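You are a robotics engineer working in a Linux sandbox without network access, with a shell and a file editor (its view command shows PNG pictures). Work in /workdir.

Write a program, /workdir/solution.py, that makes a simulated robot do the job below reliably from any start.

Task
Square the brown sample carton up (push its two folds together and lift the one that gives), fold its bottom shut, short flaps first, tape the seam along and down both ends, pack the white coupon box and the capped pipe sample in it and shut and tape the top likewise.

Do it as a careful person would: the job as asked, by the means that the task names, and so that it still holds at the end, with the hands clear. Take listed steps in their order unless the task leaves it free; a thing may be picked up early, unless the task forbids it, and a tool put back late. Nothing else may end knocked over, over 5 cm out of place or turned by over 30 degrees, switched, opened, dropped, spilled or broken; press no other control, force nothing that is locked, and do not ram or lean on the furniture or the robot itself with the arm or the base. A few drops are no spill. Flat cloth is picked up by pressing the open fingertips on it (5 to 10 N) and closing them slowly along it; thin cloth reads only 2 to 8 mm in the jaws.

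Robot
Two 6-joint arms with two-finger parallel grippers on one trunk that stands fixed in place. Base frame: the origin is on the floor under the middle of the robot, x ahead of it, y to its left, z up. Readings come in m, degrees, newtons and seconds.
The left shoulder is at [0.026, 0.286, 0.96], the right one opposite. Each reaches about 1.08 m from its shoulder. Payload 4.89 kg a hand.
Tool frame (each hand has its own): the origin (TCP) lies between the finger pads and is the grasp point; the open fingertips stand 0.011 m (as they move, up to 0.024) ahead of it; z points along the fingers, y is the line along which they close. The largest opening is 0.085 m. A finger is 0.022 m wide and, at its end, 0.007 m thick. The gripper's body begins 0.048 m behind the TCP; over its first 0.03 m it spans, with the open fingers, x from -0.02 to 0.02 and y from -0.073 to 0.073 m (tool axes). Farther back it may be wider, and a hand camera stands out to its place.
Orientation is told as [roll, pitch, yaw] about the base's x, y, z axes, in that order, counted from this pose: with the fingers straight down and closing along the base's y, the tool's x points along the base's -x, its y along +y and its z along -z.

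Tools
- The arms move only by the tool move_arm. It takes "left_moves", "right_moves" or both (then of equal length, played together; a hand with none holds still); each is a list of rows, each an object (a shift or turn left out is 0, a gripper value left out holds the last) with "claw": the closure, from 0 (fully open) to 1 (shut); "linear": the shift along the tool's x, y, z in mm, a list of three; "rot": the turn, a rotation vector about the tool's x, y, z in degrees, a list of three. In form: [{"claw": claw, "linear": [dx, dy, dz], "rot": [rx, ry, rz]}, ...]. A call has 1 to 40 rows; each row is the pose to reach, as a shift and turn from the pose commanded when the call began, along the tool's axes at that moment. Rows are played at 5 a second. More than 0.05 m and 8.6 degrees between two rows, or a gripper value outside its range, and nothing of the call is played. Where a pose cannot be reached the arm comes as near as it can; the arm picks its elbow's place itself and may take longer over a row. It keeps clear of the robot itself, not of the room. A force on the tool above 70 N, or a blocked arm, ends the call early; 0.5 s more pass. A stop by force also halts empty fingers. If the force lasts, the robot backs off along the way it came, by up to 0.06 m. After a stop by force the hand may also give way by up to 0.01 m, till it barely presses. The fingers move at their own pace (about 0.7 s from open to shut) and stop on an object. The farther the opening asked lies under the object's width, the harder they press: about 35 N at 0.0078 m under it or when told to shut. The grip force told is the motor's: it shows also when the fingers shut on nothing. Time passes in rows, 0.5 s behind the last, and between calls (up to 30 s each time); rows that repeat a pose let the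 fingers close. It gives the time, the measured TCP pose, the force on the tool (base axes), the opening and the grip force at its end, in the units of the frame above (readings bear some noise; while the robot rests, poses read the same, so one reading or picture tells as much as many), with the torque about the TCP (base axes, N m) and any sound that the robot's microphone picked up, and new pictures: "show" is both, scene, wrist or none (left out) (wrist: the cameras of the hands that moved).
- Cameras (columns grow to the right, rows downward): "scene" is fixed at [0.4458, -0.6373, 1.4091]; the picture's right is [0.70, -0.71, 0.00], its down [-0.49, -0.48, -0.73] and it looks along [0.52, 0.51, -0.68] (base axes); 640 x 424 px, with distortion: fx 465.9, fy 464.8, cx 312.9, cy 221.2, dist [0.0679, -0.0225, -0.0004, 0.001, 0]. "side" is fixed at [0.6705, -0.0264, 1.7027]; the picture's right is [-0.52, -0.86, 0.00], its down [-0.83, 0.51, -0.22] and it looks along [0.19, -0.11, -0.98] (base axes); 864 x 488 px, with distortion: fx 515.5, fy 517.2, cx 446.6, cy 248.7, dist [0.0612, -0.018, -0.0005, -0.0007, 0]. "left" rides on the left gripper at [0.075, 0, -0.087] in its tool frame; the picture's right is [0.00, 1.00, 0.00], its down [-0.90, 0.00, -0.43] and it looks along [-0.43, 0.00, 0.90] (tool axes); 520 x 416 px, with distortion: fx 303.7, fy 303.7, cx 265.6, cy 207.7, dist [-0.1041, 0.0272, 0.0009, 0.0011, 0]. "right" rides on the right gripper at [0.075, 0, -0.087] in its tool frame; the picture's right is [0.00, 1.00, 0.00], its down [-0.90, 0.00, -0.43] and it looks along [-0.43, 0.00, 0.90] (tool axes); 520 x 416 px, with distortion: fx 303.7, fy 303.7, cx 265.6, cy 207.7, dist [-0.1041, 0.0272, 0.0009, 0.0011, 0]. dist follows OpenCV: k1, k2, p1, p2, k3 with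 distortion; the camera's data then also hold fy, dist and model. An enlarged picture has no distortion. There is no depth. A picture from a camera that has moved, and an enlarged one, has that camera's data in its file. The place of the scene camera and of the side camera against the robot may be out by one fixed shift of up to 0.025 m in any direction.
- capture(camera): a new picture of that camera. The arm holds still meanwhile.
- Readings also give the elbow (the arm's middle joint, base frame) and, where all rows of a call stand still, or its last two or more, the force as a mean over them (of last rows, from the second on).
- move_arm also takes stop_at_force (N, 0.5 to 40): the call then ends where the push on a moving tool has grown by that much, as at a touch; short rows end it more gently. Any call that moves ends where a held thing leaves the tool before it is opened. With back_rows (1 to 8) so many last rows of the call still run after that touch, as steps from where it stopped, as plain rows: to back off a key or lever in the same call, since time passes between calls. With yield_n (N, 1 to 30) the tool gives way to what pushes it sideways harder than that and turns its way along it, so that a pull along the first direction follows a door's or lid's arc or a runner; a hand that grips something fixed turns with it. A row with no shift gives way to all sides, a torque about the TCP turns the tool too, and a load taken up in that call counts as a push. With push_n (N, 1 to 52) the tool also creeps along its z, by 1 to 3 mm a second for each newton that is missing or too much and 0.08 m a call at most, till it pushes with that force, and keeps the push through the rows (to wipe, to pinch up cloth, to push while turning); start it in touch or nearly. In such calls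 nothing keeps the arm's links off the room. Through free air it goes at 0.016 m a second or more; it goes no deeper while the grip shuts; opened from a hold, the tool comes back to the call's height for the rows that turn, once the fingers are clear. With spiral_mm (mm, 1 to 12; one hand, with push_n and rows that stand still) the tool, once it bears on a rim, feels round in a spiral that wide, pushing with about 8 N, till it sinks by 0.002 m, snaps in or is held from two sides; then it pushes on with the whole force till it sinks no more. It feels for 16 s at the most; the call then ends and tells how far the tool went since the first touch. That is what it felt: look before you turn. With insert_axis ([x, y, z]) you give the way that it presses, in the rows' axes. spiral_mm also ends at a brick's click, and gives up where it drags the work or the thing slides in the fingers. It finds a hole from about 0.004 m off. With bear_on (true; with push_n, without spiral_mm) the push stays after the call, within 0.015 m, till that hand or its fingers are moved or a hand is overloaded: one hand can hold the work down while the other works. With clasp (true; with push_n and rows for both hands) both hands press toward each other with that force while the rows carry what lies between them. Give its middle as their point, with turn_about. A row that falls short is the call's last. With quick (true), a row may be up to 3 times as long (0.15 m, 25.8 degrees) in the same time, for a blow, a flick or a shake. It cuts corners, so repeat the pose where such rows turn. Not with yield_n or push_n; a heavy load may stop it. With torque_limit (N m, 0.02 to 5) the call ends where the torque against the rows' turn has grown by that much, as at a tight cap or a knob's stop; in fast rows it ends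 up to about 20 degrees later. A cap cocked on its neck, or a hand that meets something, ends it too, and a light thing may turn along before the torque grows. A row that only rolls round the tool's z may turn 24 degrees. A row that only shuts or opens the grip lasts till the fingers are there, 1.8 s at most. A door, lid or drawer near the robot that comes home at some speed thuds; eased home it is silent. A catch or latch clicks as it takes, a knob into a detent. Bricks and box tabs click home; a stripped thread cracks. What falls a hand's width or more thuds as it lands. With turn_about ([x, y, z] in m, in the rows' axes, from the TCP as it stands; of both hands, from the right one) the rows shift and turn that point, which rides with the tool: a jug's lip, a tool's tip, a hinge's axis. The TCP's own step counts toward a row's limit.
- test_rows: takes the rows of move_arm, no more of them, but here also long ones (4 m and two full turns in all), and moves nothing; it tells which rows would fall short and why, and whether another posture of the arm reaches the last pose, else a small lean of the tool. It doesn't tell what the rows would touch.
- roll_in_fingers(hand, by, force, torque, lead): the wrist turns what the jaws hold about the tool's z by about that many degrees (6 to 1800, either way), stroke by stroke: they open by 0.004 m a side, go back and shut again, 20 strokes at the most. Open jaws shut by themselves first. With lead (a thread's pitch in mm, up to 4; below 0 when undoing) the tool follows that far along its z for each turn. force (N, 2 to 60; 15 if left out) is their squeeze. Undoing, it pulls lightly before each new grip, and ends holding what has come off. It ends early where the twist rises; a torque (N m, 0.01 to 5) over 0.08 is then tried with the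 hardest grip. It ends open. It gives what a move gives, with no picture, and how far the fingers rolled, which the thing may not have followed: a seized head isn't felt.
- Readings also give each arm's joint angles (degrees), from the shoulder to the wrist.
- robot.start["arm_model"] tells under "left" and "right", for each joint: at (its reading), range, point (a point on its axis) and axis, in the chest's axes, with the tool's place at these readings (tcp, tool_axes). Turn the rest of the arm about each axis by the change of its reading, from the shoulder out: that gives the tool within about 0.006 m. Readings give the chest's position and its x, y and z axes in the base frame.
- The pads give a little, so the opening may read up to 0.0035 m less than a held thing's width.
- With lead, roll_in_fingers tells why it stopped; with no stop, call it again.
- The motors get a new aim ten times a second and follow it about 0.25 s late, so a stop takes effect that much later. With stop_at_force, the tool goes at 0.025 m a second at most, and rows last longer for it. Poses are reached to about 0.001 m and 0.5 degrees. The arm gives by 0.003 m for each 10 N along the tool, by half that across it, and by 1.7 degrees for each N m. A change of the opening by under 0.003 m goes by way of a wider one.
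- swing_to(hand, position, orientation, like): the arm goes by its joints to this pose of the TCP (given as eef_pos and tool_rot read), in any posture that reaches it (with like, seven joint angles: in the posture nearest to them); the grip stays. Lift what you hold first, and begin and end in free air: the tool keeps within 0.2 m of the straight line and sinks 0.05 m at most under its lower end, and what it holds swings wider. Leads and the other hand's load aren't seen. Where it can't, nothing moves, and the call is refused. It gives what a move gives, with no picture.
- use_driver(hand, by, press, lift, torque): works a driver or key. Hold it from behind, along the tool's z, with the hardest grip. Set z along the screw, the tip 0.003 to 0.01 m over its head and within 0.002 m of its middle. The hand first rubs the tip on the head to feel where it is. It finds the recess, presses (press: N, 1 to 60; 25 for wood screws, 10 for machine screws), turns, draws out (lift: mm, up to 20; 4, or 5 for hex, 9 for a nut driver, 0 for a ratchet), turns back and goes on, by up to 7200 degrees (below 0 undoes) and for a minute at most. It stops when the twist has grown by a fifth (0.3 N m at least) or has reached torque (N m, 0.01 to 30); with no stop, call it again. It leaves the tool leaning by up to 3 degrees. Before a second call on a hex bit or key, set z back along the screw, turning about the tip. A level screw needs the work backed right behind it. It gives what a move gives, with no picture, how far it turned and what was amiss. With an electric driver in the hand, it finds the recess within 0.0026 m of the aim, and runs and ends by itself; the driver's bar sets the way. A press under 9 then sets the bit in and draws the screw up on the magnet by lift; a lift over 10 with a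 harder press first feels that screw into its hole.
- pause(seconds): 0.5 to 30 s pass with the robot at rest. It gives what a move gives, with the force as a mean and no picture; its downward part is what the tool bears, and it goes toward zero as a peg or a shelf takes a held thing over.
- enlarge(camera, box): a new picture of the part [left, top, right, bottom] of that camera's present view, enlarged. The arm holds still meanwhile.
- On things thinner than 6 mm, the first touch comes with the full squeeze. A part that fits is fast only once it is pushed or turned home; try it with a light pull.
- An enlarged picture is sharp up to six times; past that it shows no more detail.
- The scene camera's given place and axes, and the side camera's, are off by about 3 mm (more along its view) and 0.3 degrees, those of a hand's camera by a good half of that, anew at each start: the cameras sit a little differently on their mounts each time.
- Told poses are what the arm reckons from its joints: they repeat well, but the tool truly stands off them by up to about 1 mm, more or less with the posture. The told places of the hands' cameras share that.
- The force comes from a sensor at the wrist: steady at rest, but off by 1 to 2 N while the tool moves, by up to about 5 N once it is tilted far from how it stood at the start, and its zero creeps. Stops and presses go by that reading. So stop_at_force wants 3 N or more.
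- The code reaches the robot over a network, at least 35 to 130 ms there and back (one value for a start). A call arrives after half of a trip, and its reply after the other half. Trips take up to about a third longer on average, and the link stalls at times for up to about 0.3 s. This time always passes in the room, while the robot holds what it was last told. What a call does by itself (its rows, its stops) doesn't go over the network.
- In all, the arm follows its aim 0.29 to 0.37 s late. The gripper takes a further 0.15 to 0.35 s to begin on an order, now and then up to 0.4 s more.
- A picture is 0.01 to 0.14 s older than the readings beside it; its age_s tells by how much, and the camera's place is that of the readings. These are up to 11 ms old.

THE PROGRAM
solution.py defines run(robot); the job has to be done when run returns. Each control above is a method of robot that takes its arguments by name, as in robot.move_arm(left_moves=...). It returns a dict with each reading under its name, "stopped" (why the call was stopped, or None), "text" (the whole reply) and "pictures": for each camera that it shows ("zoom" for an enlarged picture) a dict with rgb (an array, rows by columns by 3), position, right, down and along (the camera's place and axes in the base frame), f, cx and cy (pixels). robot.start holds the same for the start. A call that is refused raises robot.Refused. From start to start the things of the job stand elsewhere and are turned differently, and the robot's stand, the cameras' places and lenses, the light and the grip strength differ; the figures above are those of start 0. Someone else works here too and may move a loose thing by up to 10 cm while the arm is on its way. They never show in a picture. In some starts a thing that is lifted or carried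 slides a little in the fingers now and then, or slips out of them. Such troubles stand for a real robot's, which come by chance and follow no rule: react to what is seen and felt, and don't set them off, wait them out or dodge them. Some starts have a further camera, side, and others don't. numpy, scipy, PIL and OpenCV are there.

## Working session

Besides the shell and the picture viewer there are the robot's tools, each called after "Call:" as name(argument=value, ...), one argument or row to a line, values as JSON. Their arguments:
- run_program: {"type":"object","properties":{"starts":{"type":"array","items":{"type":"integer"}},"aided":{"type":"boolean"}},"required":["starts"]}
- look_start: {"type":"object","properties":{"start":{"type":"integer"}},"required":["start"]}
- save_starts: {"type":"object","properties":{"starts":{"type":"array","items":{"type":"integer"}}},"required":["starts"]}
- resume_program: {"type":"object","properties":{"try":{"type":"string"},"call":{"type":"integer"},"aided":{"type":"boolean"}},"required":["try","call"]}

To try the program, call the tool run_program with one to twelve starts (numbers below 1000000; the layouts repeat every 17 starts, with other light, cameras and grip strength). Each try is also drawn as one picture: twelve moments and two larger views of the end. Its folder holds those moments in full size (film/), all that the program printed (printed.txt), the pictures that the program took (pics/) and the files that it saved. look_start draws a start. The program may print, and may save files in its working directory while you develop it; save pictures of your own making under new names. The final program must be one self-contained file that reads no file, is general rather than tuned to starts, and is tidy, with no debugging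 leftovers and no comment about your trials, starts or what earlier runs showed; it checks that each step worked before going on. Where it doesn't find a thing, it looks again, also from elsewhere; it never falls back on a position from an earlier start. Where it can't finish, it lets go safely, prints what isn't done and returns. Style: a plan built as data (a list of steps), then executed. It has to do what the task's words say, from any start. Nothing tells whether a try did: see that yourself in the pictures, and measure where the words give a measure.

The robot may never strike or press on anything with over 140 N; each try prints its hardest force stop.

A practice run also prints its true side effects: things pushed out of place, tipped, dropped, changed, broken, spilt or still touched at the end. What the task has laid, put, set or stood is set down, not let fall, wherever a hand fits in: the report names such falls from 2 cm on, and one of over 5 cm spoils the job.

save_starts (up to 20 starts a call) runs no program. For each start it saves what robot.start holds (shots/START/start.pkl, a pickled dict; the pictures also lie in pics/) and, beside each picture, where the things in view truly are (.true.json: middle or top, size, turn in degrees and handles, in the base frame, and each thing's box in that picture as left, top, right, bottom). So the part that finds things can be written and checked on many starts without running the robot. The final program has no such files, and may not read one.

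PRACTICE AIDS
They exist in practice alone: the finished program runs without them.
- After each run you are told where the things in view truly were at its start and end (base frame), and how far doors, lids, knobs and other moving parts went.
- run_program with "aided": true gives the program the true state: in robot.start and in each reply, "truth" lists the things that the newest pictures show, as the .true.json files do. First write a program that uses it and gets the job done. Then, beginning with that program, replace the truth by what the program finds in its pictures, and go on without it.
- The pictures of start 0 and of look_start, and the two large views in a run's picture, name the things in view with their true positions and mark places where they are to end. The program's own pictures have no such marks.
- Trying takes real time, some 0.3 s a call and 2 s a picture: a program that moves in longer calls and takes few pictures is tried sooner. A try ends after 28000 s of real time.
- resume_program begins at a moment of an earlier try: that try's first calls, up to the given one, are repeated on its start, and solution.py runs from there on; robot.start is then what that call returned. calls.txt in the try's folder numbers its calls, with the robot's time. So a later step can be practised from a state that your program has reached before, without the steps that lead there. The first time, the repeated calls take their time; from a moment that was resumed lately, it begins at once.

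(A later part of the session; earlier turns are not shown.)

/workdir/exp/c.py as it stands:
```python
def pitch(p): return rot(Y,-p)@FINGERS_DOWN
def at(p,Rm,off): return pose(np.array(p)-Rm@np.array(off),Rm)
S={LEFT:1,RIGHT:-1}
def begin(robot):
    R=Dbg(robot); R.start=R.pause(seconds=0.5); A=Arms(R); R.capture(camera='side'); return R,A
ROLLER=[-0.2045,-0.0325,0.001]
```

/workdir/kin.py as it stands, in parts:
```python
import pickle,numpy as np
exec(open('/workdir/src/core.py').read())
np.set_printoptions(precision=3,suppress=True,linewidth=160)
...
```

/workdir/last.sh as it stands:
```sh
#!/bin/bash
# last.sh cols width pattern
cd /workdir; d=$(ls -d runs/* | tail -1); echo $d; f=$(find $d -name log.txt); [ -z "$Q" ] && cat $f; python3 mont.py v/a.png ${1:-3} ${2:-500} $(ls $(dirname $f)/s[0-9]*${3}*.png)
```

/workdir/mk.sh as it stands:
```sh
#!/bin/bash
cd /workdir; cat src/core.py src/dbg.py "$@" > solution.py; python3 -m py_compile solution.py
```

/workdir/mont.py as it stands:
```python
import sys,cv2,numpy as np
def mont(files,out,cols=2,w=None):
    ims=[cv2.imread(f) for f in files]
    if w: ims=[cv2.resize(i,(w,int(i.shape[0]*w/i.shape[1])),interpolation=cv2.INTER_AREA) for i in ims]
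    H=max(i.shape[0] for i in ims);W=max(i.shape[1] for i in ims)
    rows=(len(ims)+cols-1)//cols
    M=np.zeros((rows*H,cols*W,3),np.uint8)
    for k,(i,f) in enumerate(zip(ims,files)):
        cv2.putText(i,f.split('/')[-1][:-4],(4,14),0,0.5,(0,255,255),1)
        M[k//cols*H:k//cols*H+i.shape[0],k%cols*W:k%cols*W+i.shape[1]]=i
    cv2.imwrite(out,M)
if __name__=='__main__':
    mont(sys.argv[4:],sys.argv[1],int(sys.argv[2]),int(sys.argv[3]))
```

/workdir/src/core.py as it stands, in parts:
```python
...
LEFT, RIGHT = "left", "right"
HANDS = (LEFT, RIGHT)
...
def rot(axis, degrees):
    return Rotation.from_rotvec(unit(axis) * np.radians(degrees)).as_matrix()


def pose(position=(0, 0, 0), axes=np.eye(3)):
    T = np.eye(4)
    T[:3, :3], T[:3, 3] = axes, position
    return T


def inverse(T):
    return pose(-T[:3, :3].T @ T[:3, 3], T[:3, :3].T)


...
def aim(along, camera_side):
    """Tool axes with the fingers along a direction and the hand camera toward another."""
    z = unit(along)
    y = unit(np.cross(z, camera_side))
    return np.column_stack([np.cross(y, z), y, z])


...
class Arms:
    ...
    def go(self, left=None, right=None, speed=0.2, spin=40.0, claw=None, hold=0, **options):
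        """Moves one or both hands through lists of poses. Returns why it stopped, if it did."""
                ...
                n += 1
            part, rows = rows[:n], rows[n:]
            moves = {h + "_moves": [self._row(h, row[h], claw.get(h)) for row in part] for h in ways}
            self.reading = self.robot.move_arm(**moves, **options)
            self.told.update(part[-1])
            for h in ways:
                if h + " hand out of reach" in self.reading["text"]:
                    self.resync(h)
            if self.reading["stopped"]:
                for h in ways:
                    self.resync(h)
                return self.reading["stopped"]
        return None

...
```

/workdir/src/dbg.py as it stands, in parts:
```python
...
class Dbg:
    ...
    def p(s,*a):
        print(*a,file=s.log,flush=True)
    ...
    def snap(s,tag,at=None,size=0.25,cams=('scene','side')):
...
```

View /workdir/v/a.png

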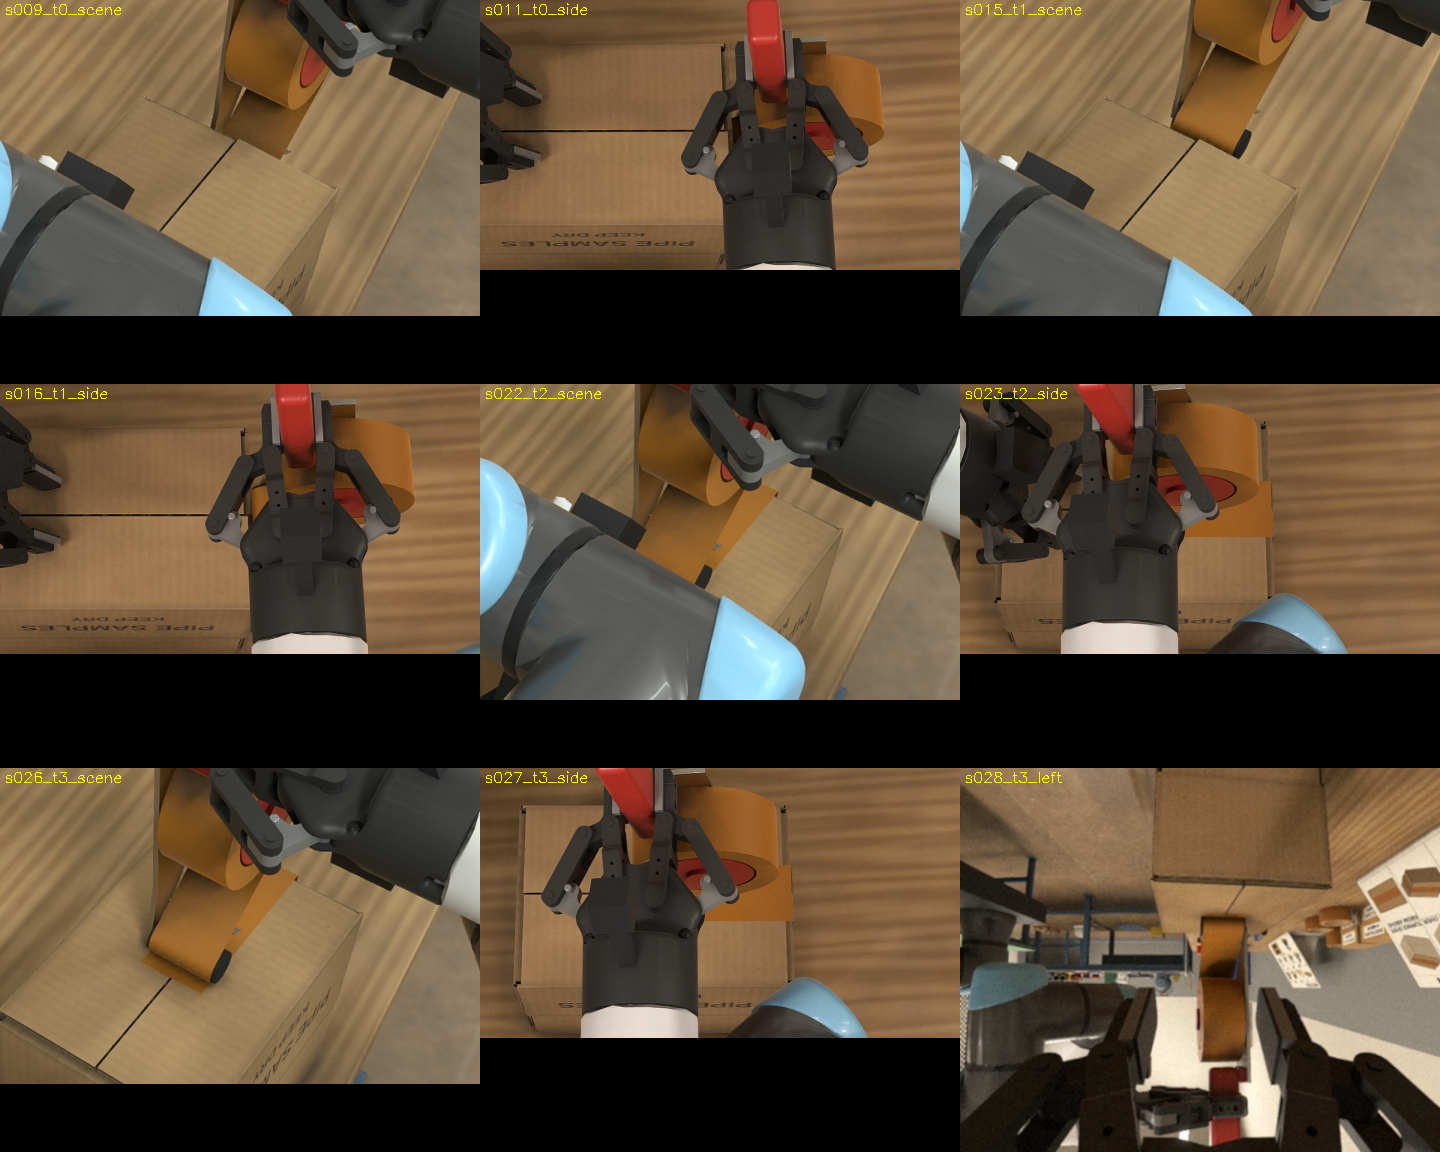

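```bash
cd /workdir
python3 - <<'E'
s=open('/workdir/src/core.py').read()
s=s.replace("""            if self.reading["stopped"]:
                for h in ways:""","""            if self.reading["stopped"]:
                for h in HANDS:""")
open('/workdir/src/core.py','w').write(s)
E
cat > exp/e8.py <<'E'
def run(robot):
    R,A=begin(robot)
    B=pose([0.7205,-0.0005,0.918],rot(Z,-6))
    def gun(y,z,r): return B@at([0,y,z],pitch(90)@rot(Z,r),ROLLER)
    A.told[RIGHT]=gun(-0.002,0.010,168)
    RL=aim([-0.4,-0.5,-0.75],[1,0,0])
    RL=aim([-0.4,-0.5,-0.75],[0.3,1,0])
    def hold(z): return B@at([0.062,0.06,z],RL,[0.011,0,0.024])
    A.go(left=[pose([0.8,0.2,1.0],RL),hold(0.04),hold(0.01)],claw={LEFT:1})
    A.go(left=hold(-0.002),speed=0.02,hold=3)
    for yy,r in ((0.04,155),(0.08,140),(0.11,132)):
        A.go(right=gun(yy,0.008,r),speed=0.04,spin=15,hold=3)
    R.snap('t4',[0.72,0.1,0.95],0.25)
    yc=0.1135
    A.go(right=[gun(yc+0.008*np.sin(a),0.008*np.cos(a),132) for a in np.radians([0,30,60,90])],speed=0.02,hold=3)
    for z in (-0.02,-0.035,-0.052):
        A.go(right=gun(yc+0.008,z,132),speed=0.02,hold=3)
    R.snap('t5',[0.72,0.12,0.9],0.12,cams=['scene'])
    for r in (137,141,145,149,153,157):
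        A.go(right=gun(yc+0.008+max(0,r-141)*0.0002,-0.052,r),speed=0.03,hold=3)
        R.p(r,A.reading['right_moment'])
    R.snap('t6',[0.72,0.12,0.9],0.12,cams=['scene'])
    for d in (0.02,0.03,0.05):
        A.go(right=gun(yc+d,-0.052,157),speed=0.03,hold=3)
    R.snap('t7',[0.72,0.12,0.9],0.12,cams=['scene'])
E
./mk.sh exp/c.py exp/e8.py
```

```text
(no output)
```

Call:
resume_program(
  try="011_start4",
  call=154,
  aided=true,
)

```text
start 4: the program crashed; ended at 272 s after 13 calls; force stops 0; side effects: sample carton back bottom is still touched; tape gun is still touched; picture: runs/012_start4/film.png
truly, at the start (base frame, m): brown sample carton middle [0.857, -0.057, 0.742], turned -83.0 degrees; white coupon box middle [0.998, 0.248, 0.756], turned -28.0 degrees; brown sample carton inside top [0.813, -0.062, 0.818], turned -83.0 degrees; capped pipe sample middle [0.815, 0.23, 0.762], turned -21.0 degrees; brown sample carton front bottom flap middle [0.769, -0.067, 0.742], turned to 0.0 degrees (shut 90.0, open 0.0); brown sample carton left bottom flap middle [0.768, -0.032, 0.748], turned to 0.0 degrees (shut 90.0, open 0.0); brown sample carton back bottom flap middle [0.787, -0.216, 0.751], turned to 0.0 degrees (shut 90.0, open 0.0); brown sample carton right bottom flap middle [0.795, -0.25, 0.744], turned to -0.0 degrees (shut 90.0, open 0.0); brown sample carton left wall middle [0.853, -0.022, 0.748], turned to 2.0 degrees (shut 90.0, open 0.0); brown sample carton back wall middle [0.875, -0.205, 0.751], turned to 178.0 degrees (shut 90.0, open 0.0)
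truly, at the end (base frame, m): brown sample carton middle [0.644, 0.007, 0.866], turned -96.0 degrees; white coupon box middle [0.998, 0.248, 0.756], turned -28.0 degrees; brown sample carton inside top [0.721, -0.001, 0.911], turned -96.0 degrees; capped pipe sample middle [0.815, 0.23, 0.762], turned -21.0 degrees; brown sample carton back bottom flap middle [0.759, -0.004, 0.917], turned to 89.9 degrees (shut 90.0, open 0.0); brown sample carton left bottom flap middle [0.729, 0.073, 0.908], turned to 98.5 degrees (shut 90.0, open 0.0); red tape gun middle [0.723, 0.031, 1.081], turned -96.0 degrees; brown sample carton back wall middle [0.797, -0.008, 0.866], turned to 89.8 degrees (shut 90.0, open 0.0); brown sample carton left wall middle [0.733, 0.111, 0.866], turned to 90.2 degrees (shut 90.0, open 0.0); brown sample carton front bottom flap middle [0.682, 0.003, 0.917], turned to 89.9 degrees (shut 90.0, open 0.0); brown sample carton right bottom flap middle [0.713, -0.074, 0.91], turned to 95.4 degrees (shut 90.0, open 0.0); brown sample carton back top flap middle [0.797, -0.008, 0.778], turned to 0.9 degrees (shut 90.0, open 0.0); brown sample carton left top flap middle [0.733, 0.111, 0.781], turned to 0.0 degrees (shut 90.0, open 0.0); brown sample carton right wall middle [0.709, -0.112, 0.866], turned to 90.2 degrees (shut 90.0, open 0.0); brown sample carton front top flap middle [0.645, 0.007, 0.778], turned to 0.7 degrees (shut 90.0, open 0.0); brown sample carton right top flap middle [0.709, -0.112, 0.781], turned to -0.0 degrees (shut 90.0, open 0.0)
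truly, parts that move: brown sample carton front bottom flap turns from 90 (shut) to 0 (open) degrees: 0 at the start, 0 to 90.5 on the way, 89.9 at the end; brown sample carton left bottom flap turns from 90 (shut) to 0 (open) degrees: 0 at the start, 0 to 98.6 on the way, 98.5 at the end; brown sample carton back bottom flap turns from 90 (shut) to 0 (open) degrees: 0 at the start, 0 to 90.7 on the way, 89.9 at the end; brown sample carton right bottom flap turns from 90 (shut) to 0 (open) degrees: -0 at the start, -0 to 95.4 on the way, 95.4 at the end; brown sample carton left wall turns from 90 (shut) to 0 (open) degrees: 2 at the start, 2 to 91.2 on the way, 90.2 at the end; brown sample carton back wall turns from 90 (shut) to 0 (open) degrees: 178 at the start, 88.8 to 178 on the way, 89.8 at the end; brown sample carton right wall turns from 90 (shut) to 0 (open) degrees: 91.1 at the start, 90.2 to 91.2 on the way, 90.2 at the end; brown sample carton left top flap turns from 90 (shut) to 0 (open) degrees: 0 at the start, 0 to 0 on the way, 0 at the end
Traceback (most recent call last):
  File "solution.py", line 188, in run
    A.go(right=[gun(yc+0.008*np.sin(a),0.008*np.cos(a),132) for a in np.radians([0,30,60,90])],speed=0.02,hold=3)
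    ~~~~^^^^^^^^^^^^^^^^^^^^^^^^^^^^^^^^^^^^^^^^^^^^^^^^^^^^^^^^^^^^^^^^^^^^^^^^^^^^^^^^^^^^^^^^^^^^^^^^^^^^^^^^^
  File "solution.py", line 103, in go
    self.reading = self.robot.move_arm(**moves, **options)
                   ~~~~~~~~~~~~~~~~~~~^^^^^^^^^^^^^^^^^^^^
  File "solution.py", line 143, in g
    r=f(**k); s.n+=1; s.upd(r)
Refused: row 1 steps farther than a row can; nothing moved
```

```bash
cd /workdir && ./last.sh 3 480
```

```text
runs/012_start4
#1 pause L[700,220,1023] F[0.4,-2.3,-0.6] o46.8 R[720,8,1137] F[4.1,-1.1,-2.1] o22.0 W=90.2 bb=90 fb=90 lb=98 rb=95 C[644,7,866] y-96 t90
#3  L[797,76,985] F[0.1,-1.7,-0.6] o0.0 R[720,7,1137] F[4.2,-1.3,-1.6] o22.0 | left hand out of reach, approached as far as the arm can: row 9 (row 9: joint 3 at its end (1 is at the shoulder); short by 0.022 m and 1.0 degrees) W=90.2 bb=90 fb=90 lb=98 rb=95 C[644,7,866] y-96 t90
#4  L[798,57,944] F[-0.5,2.0,5.8] o0.0 R[720,8,1137] F[3.6,-1.5,-2.4] o22.0 W=90.2 bb=90 fb=90 lb=98 rb=95 C[644,7,866] y-96 t90
#5  L[798,57,944] F[-0.2,1.6,6.2] o0.0 R[727,69,1133] F[4.7,-2.6,1.6] o22.0 | right hand out of reach, approached as far as the arm can: row 9 (row 9: the arm would meet the other arm; short by 0.005 m and 1.0 degrees) heard: rip W=90.2 bb=90 fb=90 lb=98 rb=95 C[644,7,866] y-96 t90
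#6  L[798,57,944] F[-0.1,1.5,6.2] o0.0 R[727,69,1133] F[4.2,-2.2,1.4] o22.0 | right hand out of reach, approached as far as the arm can: row 1 (row 1: the arm would meet the other arm; short by 0.008 m and 1.0 degrees) W=90.2 bb=90 fb=90 lb=98 rb=95 C[644,7,866] y-96 t90
#7  L[798,57,944] F[0.0,1.5,6.1] o0.0 R[727,69,1133] F[4.6,-2.3,1.1] o22.0 | right hand out of reach, approached as far as the arm can: row 1 (row 1: the arm would meet the other arm; short by 0.008 m and 1.0 degrees) W=90.2 bb=90 fb=90 lb=98 rb=95 C[644,7,866] y-96 t90
  snap t4 #11 W=90.2 bb=90 fb=90 lb=98 rb=95 C[644,7,866] y-96 t90
#12  L[798,57,944] F[-0.1,1.1,5.9] o0.0 R[727,69,1133] F[4.5,-2.4,1.5] o22.0 | right hand out of reach, approached as far as the arm can: row 1 (row 1: the arm would meet the other arm; short by 0.004 m and 1.0 degrees) W=90.2 bb=90 fb=90 lb=98 rb=95 C[644,7,866] y-96 t90
```

View /workdir/v/a.png

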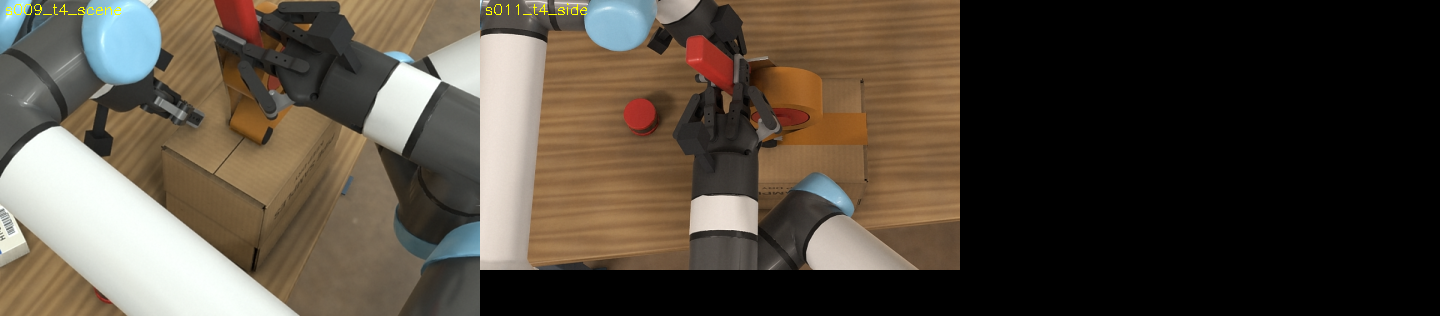

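```bash
cd /workdir
cat > exp/e8.py <<'E'
def run(robot):
    R,A=begin(robot)
    B=pose([0.7205,-0.0005,0.918],rot(Z,-6))
    def gun(y,z,r): return B@at([0,y,z],pitch(90)@rot(Z,r),ROLLER)
    A.told[RIGHT]=gun(-0.002,0.010,168)
    A.go(left=[pose([0.6,0.5,1.0],aim(-Z,[-1,1,0])),pose([0.4,0.8,1.0],aim(-Z,-X))])
    for yy,r in ((0.04,155),(0.08,140),(0.105,132)):
        A.go(right=gun(yy,0.008,r),speed=0.04,spin=15,hold=3)
    R.snap('t4',[0.72,0.1,0.95],0.15,cams=['scene'])
    yc=0.1135
    A.go(right=[gun(yc+0.0125*np.sin(a),0.008*np.cos(a)-0.004*np.sin(a),132) for a in np.radians([0,30,60,90])],speed=0.02,hold=3)
    for z in (-0.02,-0.035,-0.055):
        A.go(right=gun(yc+0.0125,z,132),speed=0.02,hold=3)
    R.snap('t5',[0.72,0.12,0.9],0.12,cams=['scene'])
    for r in (137,141,145,149,153,157):
        A.go(right=gun(yc+0.0125+max(0,r-141)*0.0003,-0.055,r),speed=0.03,hold=3)
        R.p(r,A.reading['right_moment'])
    R.snap('t6',[0.72,0.12,0.9],0.12,cams=['scene'])
    for d in (0.025,0.035,0.05):
        A.go(right=gun(yc+d,-0.055,157),speed=0.03,hold=3)
    R.snap('t7',[0.72,0.12,0.9],0.12,cams=['scene'])
E
./mk.sh exp/c.py exp/e8.py
```

```text
(no output)
```

Call:
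resume_program(
  try="011_start4",
  call=154,
  aided=true,
)

```text
start 4: the program ran to its end; ended at 303 s after 24 calls; force stops 0; side effects: tape gun is still touched; picture: runs/013_start4/film.png
truly, at the start (base frame, m): brown sample carton middle [0.857, -0.057, 0.742], turned -83.0 degrees; white coupon box middle [0.998, 0.248, 0.756], turned -28.0 degrees; brown sample carton inside top [0.813, -0.062, 0.818], turned -83.0 degrees; capped pipe sample middle [0.815, 0.23, 0.762], turned -21.0 degrees; brown sample carton front bottom flap middle [0.769, -0.067, 0.742], turned to 0.0 degrees (shut 90.0, open 0.0); brown sample carton left bottom flap middle [0.768, -0.032, 0.748], turned to 0.0 degrees (shut 90.0, open 0.0); brown sample carton back bottom flap middle [0.787, -0.216, 0.751], turned to 0.0 degrees (shut 90.0, open 0.0); brown sample carton right bottom flap middle [0.795, -0.25, 0.744], turned to -0.0 degrees (shut 90.0, open 0.0); brown sample carton left wall middle [0.853, -0.022, 0.748], turned to 2.0 degrees (shut 90.0, open 0.0); brown sample carton back wall middle [0.875, -0.205, 0.751], turned to 178.0 degrees (shut 90.0, open 0.0)
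truly, at the end (base frame, m): brown sample carton middle [0.644, 0.003, 0.866], turned -96.0 degrees; white coupon box middle [0.998, 0.248, 0.756], turned -28.0 degrees; brown sample carton inside top [0.72, -0.005, 0.911], turned -96.0 degrees; capped pipe sample middle [0.815, 0.23, 0.762], turned -21.0 degrees; red tape gun middle [0.739, 0.172, 1.017], turned -96.0 degrees; brown sample carton left bottom flap middle [0.728, 0.069, 0.908], turned to 98.4 degrees (shut 90.0, open 0.0); brown sample carton left wall middle [0.732, 0.106, 0.866], turned to 90.2 degrees (shut 90.0, open 0.0); brown sample carton back bottom flap middle [0.759, -0.009, 0.917], turned to 89.8 degrees (shut 90.0, open 0.0); brown sample carton front bottom flap middle [0.682, -0.001, 0.917], turned to 89.9 degrees (shut 90.0, open 0.0); brown sample carton left top flap middle [0.732, 0.106, 0.782], turned to 0.0 degrees (shut 90.0, open 0.0); brown sample carton back wall middle [0.797, -0.013, 0.866], turned to 89.8 degrees (shut 90.0, open 0.0); brown sample carton right bottom flap middle [0.712, -0.078, 0.91], turned to 95.3 degrees (shut 90.0, open 0.0); brown sample carton front top flap middle [0.644, 0.003, 0.778], turned to 0.7 degrees (shut 90.0, open 0.0); brown sample carton back top flap middle [0.796, -0.013, 0.778], turned to 0.9 degrees (shut 90.0, open 0.0); brown sample carton right wall middle [0.709, -0.116, 0.866], turned to 90.2 degrees (shut 90.0, open 0.0)
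truly, parts that move: brown sample carton front bottom flap turns from 90 (shut) to 0 (open) degrees: 0 at the start, 0 to 89.9 on the way, 89.9 at the end; brown sample carton left bottom flap turns from 90 (shut) to 0 (open) degrees: 0 at the start, 0 to 98.5 on the way, 98.4 at the end; brown sample carton back bottom flap turns from 90 (shut) to 0 (open) degrees: 0 at the start, 0 to 89.8 on the way, 89.8 at the end; brown sample carton right bottom flap turns from 90 (shut) to 0 (open) degrees: -0 at the start, -0 to 95.4 on the way, 95.3 at the end; brown sample carton left wall turns from 90 (shut) to 0 (open) degrees: 2 at the start, 2 to 90.2 on the way, 90.2 at the end; brown sample carton back wall turns from 90 (shut) to 0 (open) degrees: 178 at the start, 89.8 to 178 on the way, 89.8 at the end; brown sample carton left top flap turns from 90 (shut) to 0 (open) degrees: 0 at the start, 0 to 0 on the way, 0 at the end; brown sample carton right wall turns from 90 (shut) to 0 (open) degrees: 90.2 at the start, 90.2 to 90.2 on the way, 90.2 at the end
```

```bash
cd /workdir && ./last.sh 2 600
```

```text
runs/013_start4
#1 pause L[701,220,1023] F[0.3,-2.4,-0.7] o46.8 R[720,8,1137] F[4.1,-1.4,-1.9] o22.0 W=90.2 bb=90 fb=90 lb=98 rb=95 C[644,7,866] y-96 t90
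#3  L[399,800,999] F[1.2,-0.4,-0.5] o46.8 R[721,8,1137] F[4.1,-2.0,-2.2] o22.0 W=90.2 bb=90 fb=90 lb=98 rb=95 C[644,7,866] y-96 t90
#4  R[730,95,1129] F[4.0,-2.4,1.4] o22.0 | heard: rip W=90.2 bb=90 fb=90 lb=98 rb=95 C[644,7,866] y-96 t90
#5  R[739,185,1108] F[4.2,-1.6,-1.2] o22.0 | heard: rip, rip W=90.2 bb=90 fb=90 lb=98 rb=95 C[644,7,866] y-96 t90
#6  R[744,234,1092] F[4.2,-1.2,-2.8] o22.0 | heard: rip W=90.2 bb=90 fb=90 lb=98 rb=95 C[644,7,866] y-96 t90
  snap t4 #8 W=90.2 bb=90 fb=90 lb=98 rb=95 C[644,7,866] y-96 t90
#9  R[746,253,1079] F[4.0,-1.2,-6.8] o22.0 W=90.2 bb=90 fb=90 lb=98 rb=95 C[644,7,866] y-96 t90
#10  R[746,254,1063] F[4.5,-1.8,-6.5] o22.0 W=90.2 bb=90 fb=90 lb=98 rb=95 C[644,7,866] y-96 t90
#11  R[746,254,1048] F[4.0,-1.1,-6.2] o22.0 W=90.2 bb=90 fb=90 lb=98 rb=95 C[644,7,866] y-96 t90
#12  R[746,254,1028] F[4.5,-1.4,-6.2] o22.0 W=90.2 bb=90 fb=90 lb=98 rb=95 C[644,7,866] y-96 t90
  snap t5 #13 W=90.2 bb=90 fb=90 lb=98 rb=95 C[644,7,866] y-96 t90
#14  R[745,240,1039] F[4.0,-0.8,-5.9] o22.0 W=90.2 bb=90 fb=90 lb=98 rb=95 C[644,7,866] y-96 t90
137 [0.18, -0.32, -0.05]
#15  R[744,228,1046] F[4.1,-0.4,-7.0] o22.0 W=90.2 bb=90 fb=90 lb=98 rb=95 C[644,7,866] y-96 t90
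141 [0.15, -0.46, -0.11]
#16  R[742,217,1053] F[3.9,-0.7,-7.1] o22.0 W=90.2 bb=90 fb=90 lb=98 rb=95 C[644,7,866] y-96 t90
145 [0.14, -0.48, -0.07]
#17  R[742,204,1059] F[4.8,-0.4,-6.5] o22.0 W=90.2 bb=90 fb=90 lb=98 rb=95 C[644,7,866] y-96 t90
149 [0.13, -0.4, -0.13]
#18  R[740,193,1064] F[4.6,0.0,-6.7] o22.0 W=90.2 bb=90 fb=90 lb=98 rb=95 C[644,6,866] y-96 t90
153 [0.12, -0.46, -0.13]
#19  R[738,180,1067] F[4.2,-0.1,-6.8] o22.0 W=90.2 bb=90 fb=90 lb=98 rb=95 C[644,3,866] y-96 t90
157 [0.08, -0.44, -0.15]
  snap t6 #20 W=90.2 bb=90 fb=90 lb=98 rb=95 C[644,3,866] y-96 t90
#21  R[739,187,1067] F[4.3,-1.1,-6.4] o22.0 W=90.2 bb=90 fb=90 lb=98 rb=95 C[644,3,866] y-96 t90
#22  R[740,197,1068] F[3.9,-1.3,-7.0] o22.0 W=90.2 bb=90 fb=90 lb=98 rb=95 C[644,3,866] y-96 t90
#23  R[742,212,1068] F[4.0,-1.8,-6.0] o22.0 W=90.2 bb=90 fb=90 lb=98 rb=95 C[644,3,866] y-96 t90
  snap t7 #24 W=90.2 bb=90 fb=90 lb=98 rb=95 C[644,3,866] y-96 t90
```

View /workdir/v/a.png

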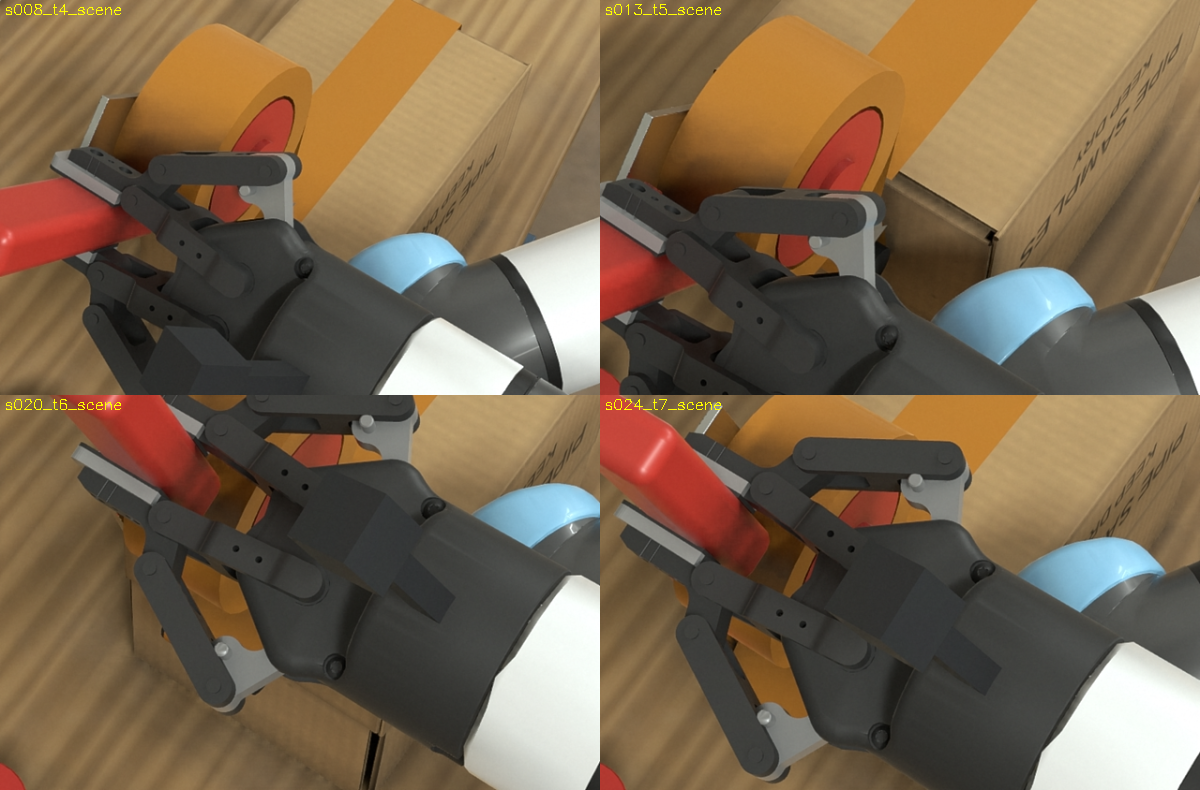

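```bash
cd /workdir && cat >> exp/c.py <<'E'
CAM=pose([0.075,0,-0.087],rot(Y,-25.5))
def view(eye,target,side):
    return pose(eye,aim(np.subtract(target,eye),side))@inverse(CAM)
def zoom(R,tag,cam,box=[170,130,360,285]):
    im=R.enlarge(camera=cam,box=box)['pictures']['zoom']['rgb']; cv2.imwrite('s%03d_%s_%s.png'%(R.n,tag,cam),im[...,::-1])
E
cat > exp/e9.py <<'E'
def run(robot):
    R,A=begin(robot)
    B=pose([0.7205,-0.0005,0.918],rot(Z,-6))
    def gun(y,z,r): return B@at([0,y,z],pitch(90)@rot(Z,r),ROLLER)
    A.go(left=[pose([0.6,0.55,1.0],aim(-Z,-X)),view([0.72,0.5,0.86],[0.73,0.12,0.88],-X)])
    zoom(R,'a','left')
    for y,z in ((0.17,0.0),(0.15,0.05),(0.05,0.08)):
        A.go(right=gun(y,z,160),speed=0.04,hold=3)
        zoom(R,'a','left')
    R.snap('t7',[0.72,0.1,0.9],0.15,cams=['scene'])
    A.go(right=gun(-0.1,0.1,160),speed=0.04,hold=3)
    R.snap('t7',[0.72,0.1,0.9],0.15,cams=['scene'])
E
./mk.sh exp/c.py exp/e9.py
```

```text
(no output)
```

Call:
resume_program(
  try="013_start4",
  call=178,
  aided=true,
)

```text
start 4: the program ran to its end; ended at 325 s after 14 calls; force stops 0; side effects: tape gun is still touched; picture: runs/014_start4/film.png
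truly, at the start (base frame, m): brown sample carton middle [0.857, -0.057, 0.742], turned -83.0 degrees; white coupon box middle [0.998, 0.248, 0.756], turned -28.0 degrees; brown sample carton inside top [0.813, -0.062, 0.818], turned -83.0 degrees; capped pipe sample middle [0.815, 0.23, 0.762], turned -21.0 degrees; brown sample carton front bottom flap middle [0.769, -0.067, 0.742], turned to 0.0 degrees (shut 90.0, open 0.0); brown sample carton left bottom flap middle [0.768, -0.032, 0.748], turned to 0.0 degrees (shut 90.0, open 0.0); brown sample carton back bottom flap middle [0.787, -0.216, 0.751], turned to 0.0 degrees (shut 90.0, open 0.0); brown sample carton right bottom flap middle [0.795, -0.25, 0.744], turned to -0.0 degrees (shut 90.0, open 0.0); brown sample carton left wall middle [0.853, -0.022, 0.748], turned to 2.0 degrees (shut 90.0, open 0.0); brown sample carton back wall middle [0.875, -0.205, 0.751], turned to 178.0 degrees (shut 90.0, open 0.0)
truly, at the end (base frame, m): brown sample carton middle [0.644, 0.003, 0.866], turned -96.0 degrees; white coupon box middle [0.998, 0.248, 0.756], turned -28.0 degrees; brown sample carton inside top [0.72, -0.005, 0.911], turned -96.0 degrees; capped pipe sample middle [0.815, 0.23, 0.762], turned -21.0 degrees; red tape gun middle [0.709, -0.097, 1.168], turned -96.0 degrees; brown sample carton left wall middle [0.732, 0.106, 0.866], turned to 90.2 degrees (shut 90.0, open 0.0); brown sample carton left top flap middle [0.732, 0.106, 0.782], turned to 0.0 degrees (shut 90.0, open 0.0); brown sample carton front bottom flap middle [0.682, -0.001, 0.917], turned to 89.9 degrees (shut 90.0, open 0.0); brown sample carton back bottom flap middle [0.759, -0.009, 0.917], turned to 89.8 degrees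 (shut 90.0, open 0.0); brown sample carton right bottom flap middle [0.712, -0.078, 0.91], turned to 95.3 degrees (shut 90.0, open 0.0); brown sample carton left bottom flap middle [0.728, 0.069, 0.908], turned to 98.4 degrees (shut 90.0, open 0.0); brown sample carton right wall middle [0.709, -0.116, 0.866], turned to 90.2 degrees (shut 90.0, open 0.0); brown sample carton back wall middle [0.797, -0.013, 0.866], turned to 89.8 degrees (shut 90.0, open 0.0); brown sample carton front top flap middle [0.644, 0.003, 0.778], turned to 0.7 degrees (shut 90.0, open 0.0); brown sample carton back top flap middle [0.796, -0.013, 0.778], turned to 0.9 degrees (shut 90.0, open 0.0)
truly, parts that move: brown sample carton front bottom flap turns from 90 (shut) to 0 (open) degrees: 0 at the start, 0 to 89.9 on the way, 89.9 at the end; brown sample carton left bottom flap turns from 90 (shut) to 0 (open) degrees: 0 at the start, 0 to 98.5 on the way, 98.4 at the end; brown sample carton back bottom flap turns from 90 (shut) to 0 (open) degrees: 0 at the start, 0 to 89.8 on the way, 89.8 at the end; brown sample carton right bottom flap turns from 90 (shut) to 0 (open) degrees: -0 at the start, -0 to 95.4 on the way, 95.3 at the end; brown sample carton left wall turns from 90 (shut) to 0 (open) degrees: 2 at the start, 2 to 90.2 on the way, 90.2 at the end; brown sample carton back wall turns from 90 (shut) to 0 (open) degrees: 178 at the start, 89.8 to 178 on the way, 89.8 at the end; brown sample carton left top flap turns from 90 (shut) to 0 (open) degrees: 0 at the start, 0 to 0 on the way, 0 at the end; brown sample carton right wall turns from 90 (shut) to 0 (open) degrees: 90.2 at the start, 90.2 to 90.2 on the way, 90.2 at the end
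```

```bash
cd /workdir && ./last.sh 3 400
```

```text
runs/014_start4
#1 pause L[399,800,998] F[0.6,-0.5,-0.3] o46.8 R[742,212,1068] F[4.2,-1.6,-6.4] o22.0 W=90.2 bb=90 fb=90 lb=98 rb=95 C[644,3,866] y-96 t90
#3  L[753,390,865] F[-0.7,-3.8,-1.6] o46.8 R[742,212,1068] F[3.9,-1.0,-7.2] o22.0 W=90.2 bb=90 fb=90 lb=98 rb=95 C[644,3,866] y-96 t90
#5  L[753,390,865] F[0.0,-4.2,-2.5] o46.8 R[742,208,1122] F[3.9,-1.2,-6.9] o22.0 W=90.2 bb=90 fb=90 lb=98 rb=95 C[644,3,866] y-96 t90
#7  L[753,390,865] F[-0.9,-4.6,-2.5] o46.8 R[740,188,1171] F[4.6,-0.9,-6.8] o22.0 W=90.2 bb=90 fb=90 lb=98 rb=95 C[644,3,866] y-96 t90
#9  L[753,390,865] F[-0.3,-3.9,-1.7] o46.8 R[729,89,1201] F[4.3,-0.8,-6.8] o22.0 W=90.2 bb=90 fb=90 lb=98 rb=95 C[644,3,866] y-96 t90
  snap t7 #12 W=90.2 bb=90 fb=90 lb=98 rb=95 C[644,3,866] y-96 t90
#13  L[753,390,865] F[-0.9,-5.0,-1.8] o46.8 R[712,-60,1221] F[5.1,-0.3,-7.2] o22.0 | heard: snap W=90.2 bb=90 fb=90 lb=98 rb=95 C[644,3,866] y-96 t90
  snap t7 #14 W=90.2 bb=90 fb=90 lb=98 rb=95 C[644,3,866] y-96 t90
```

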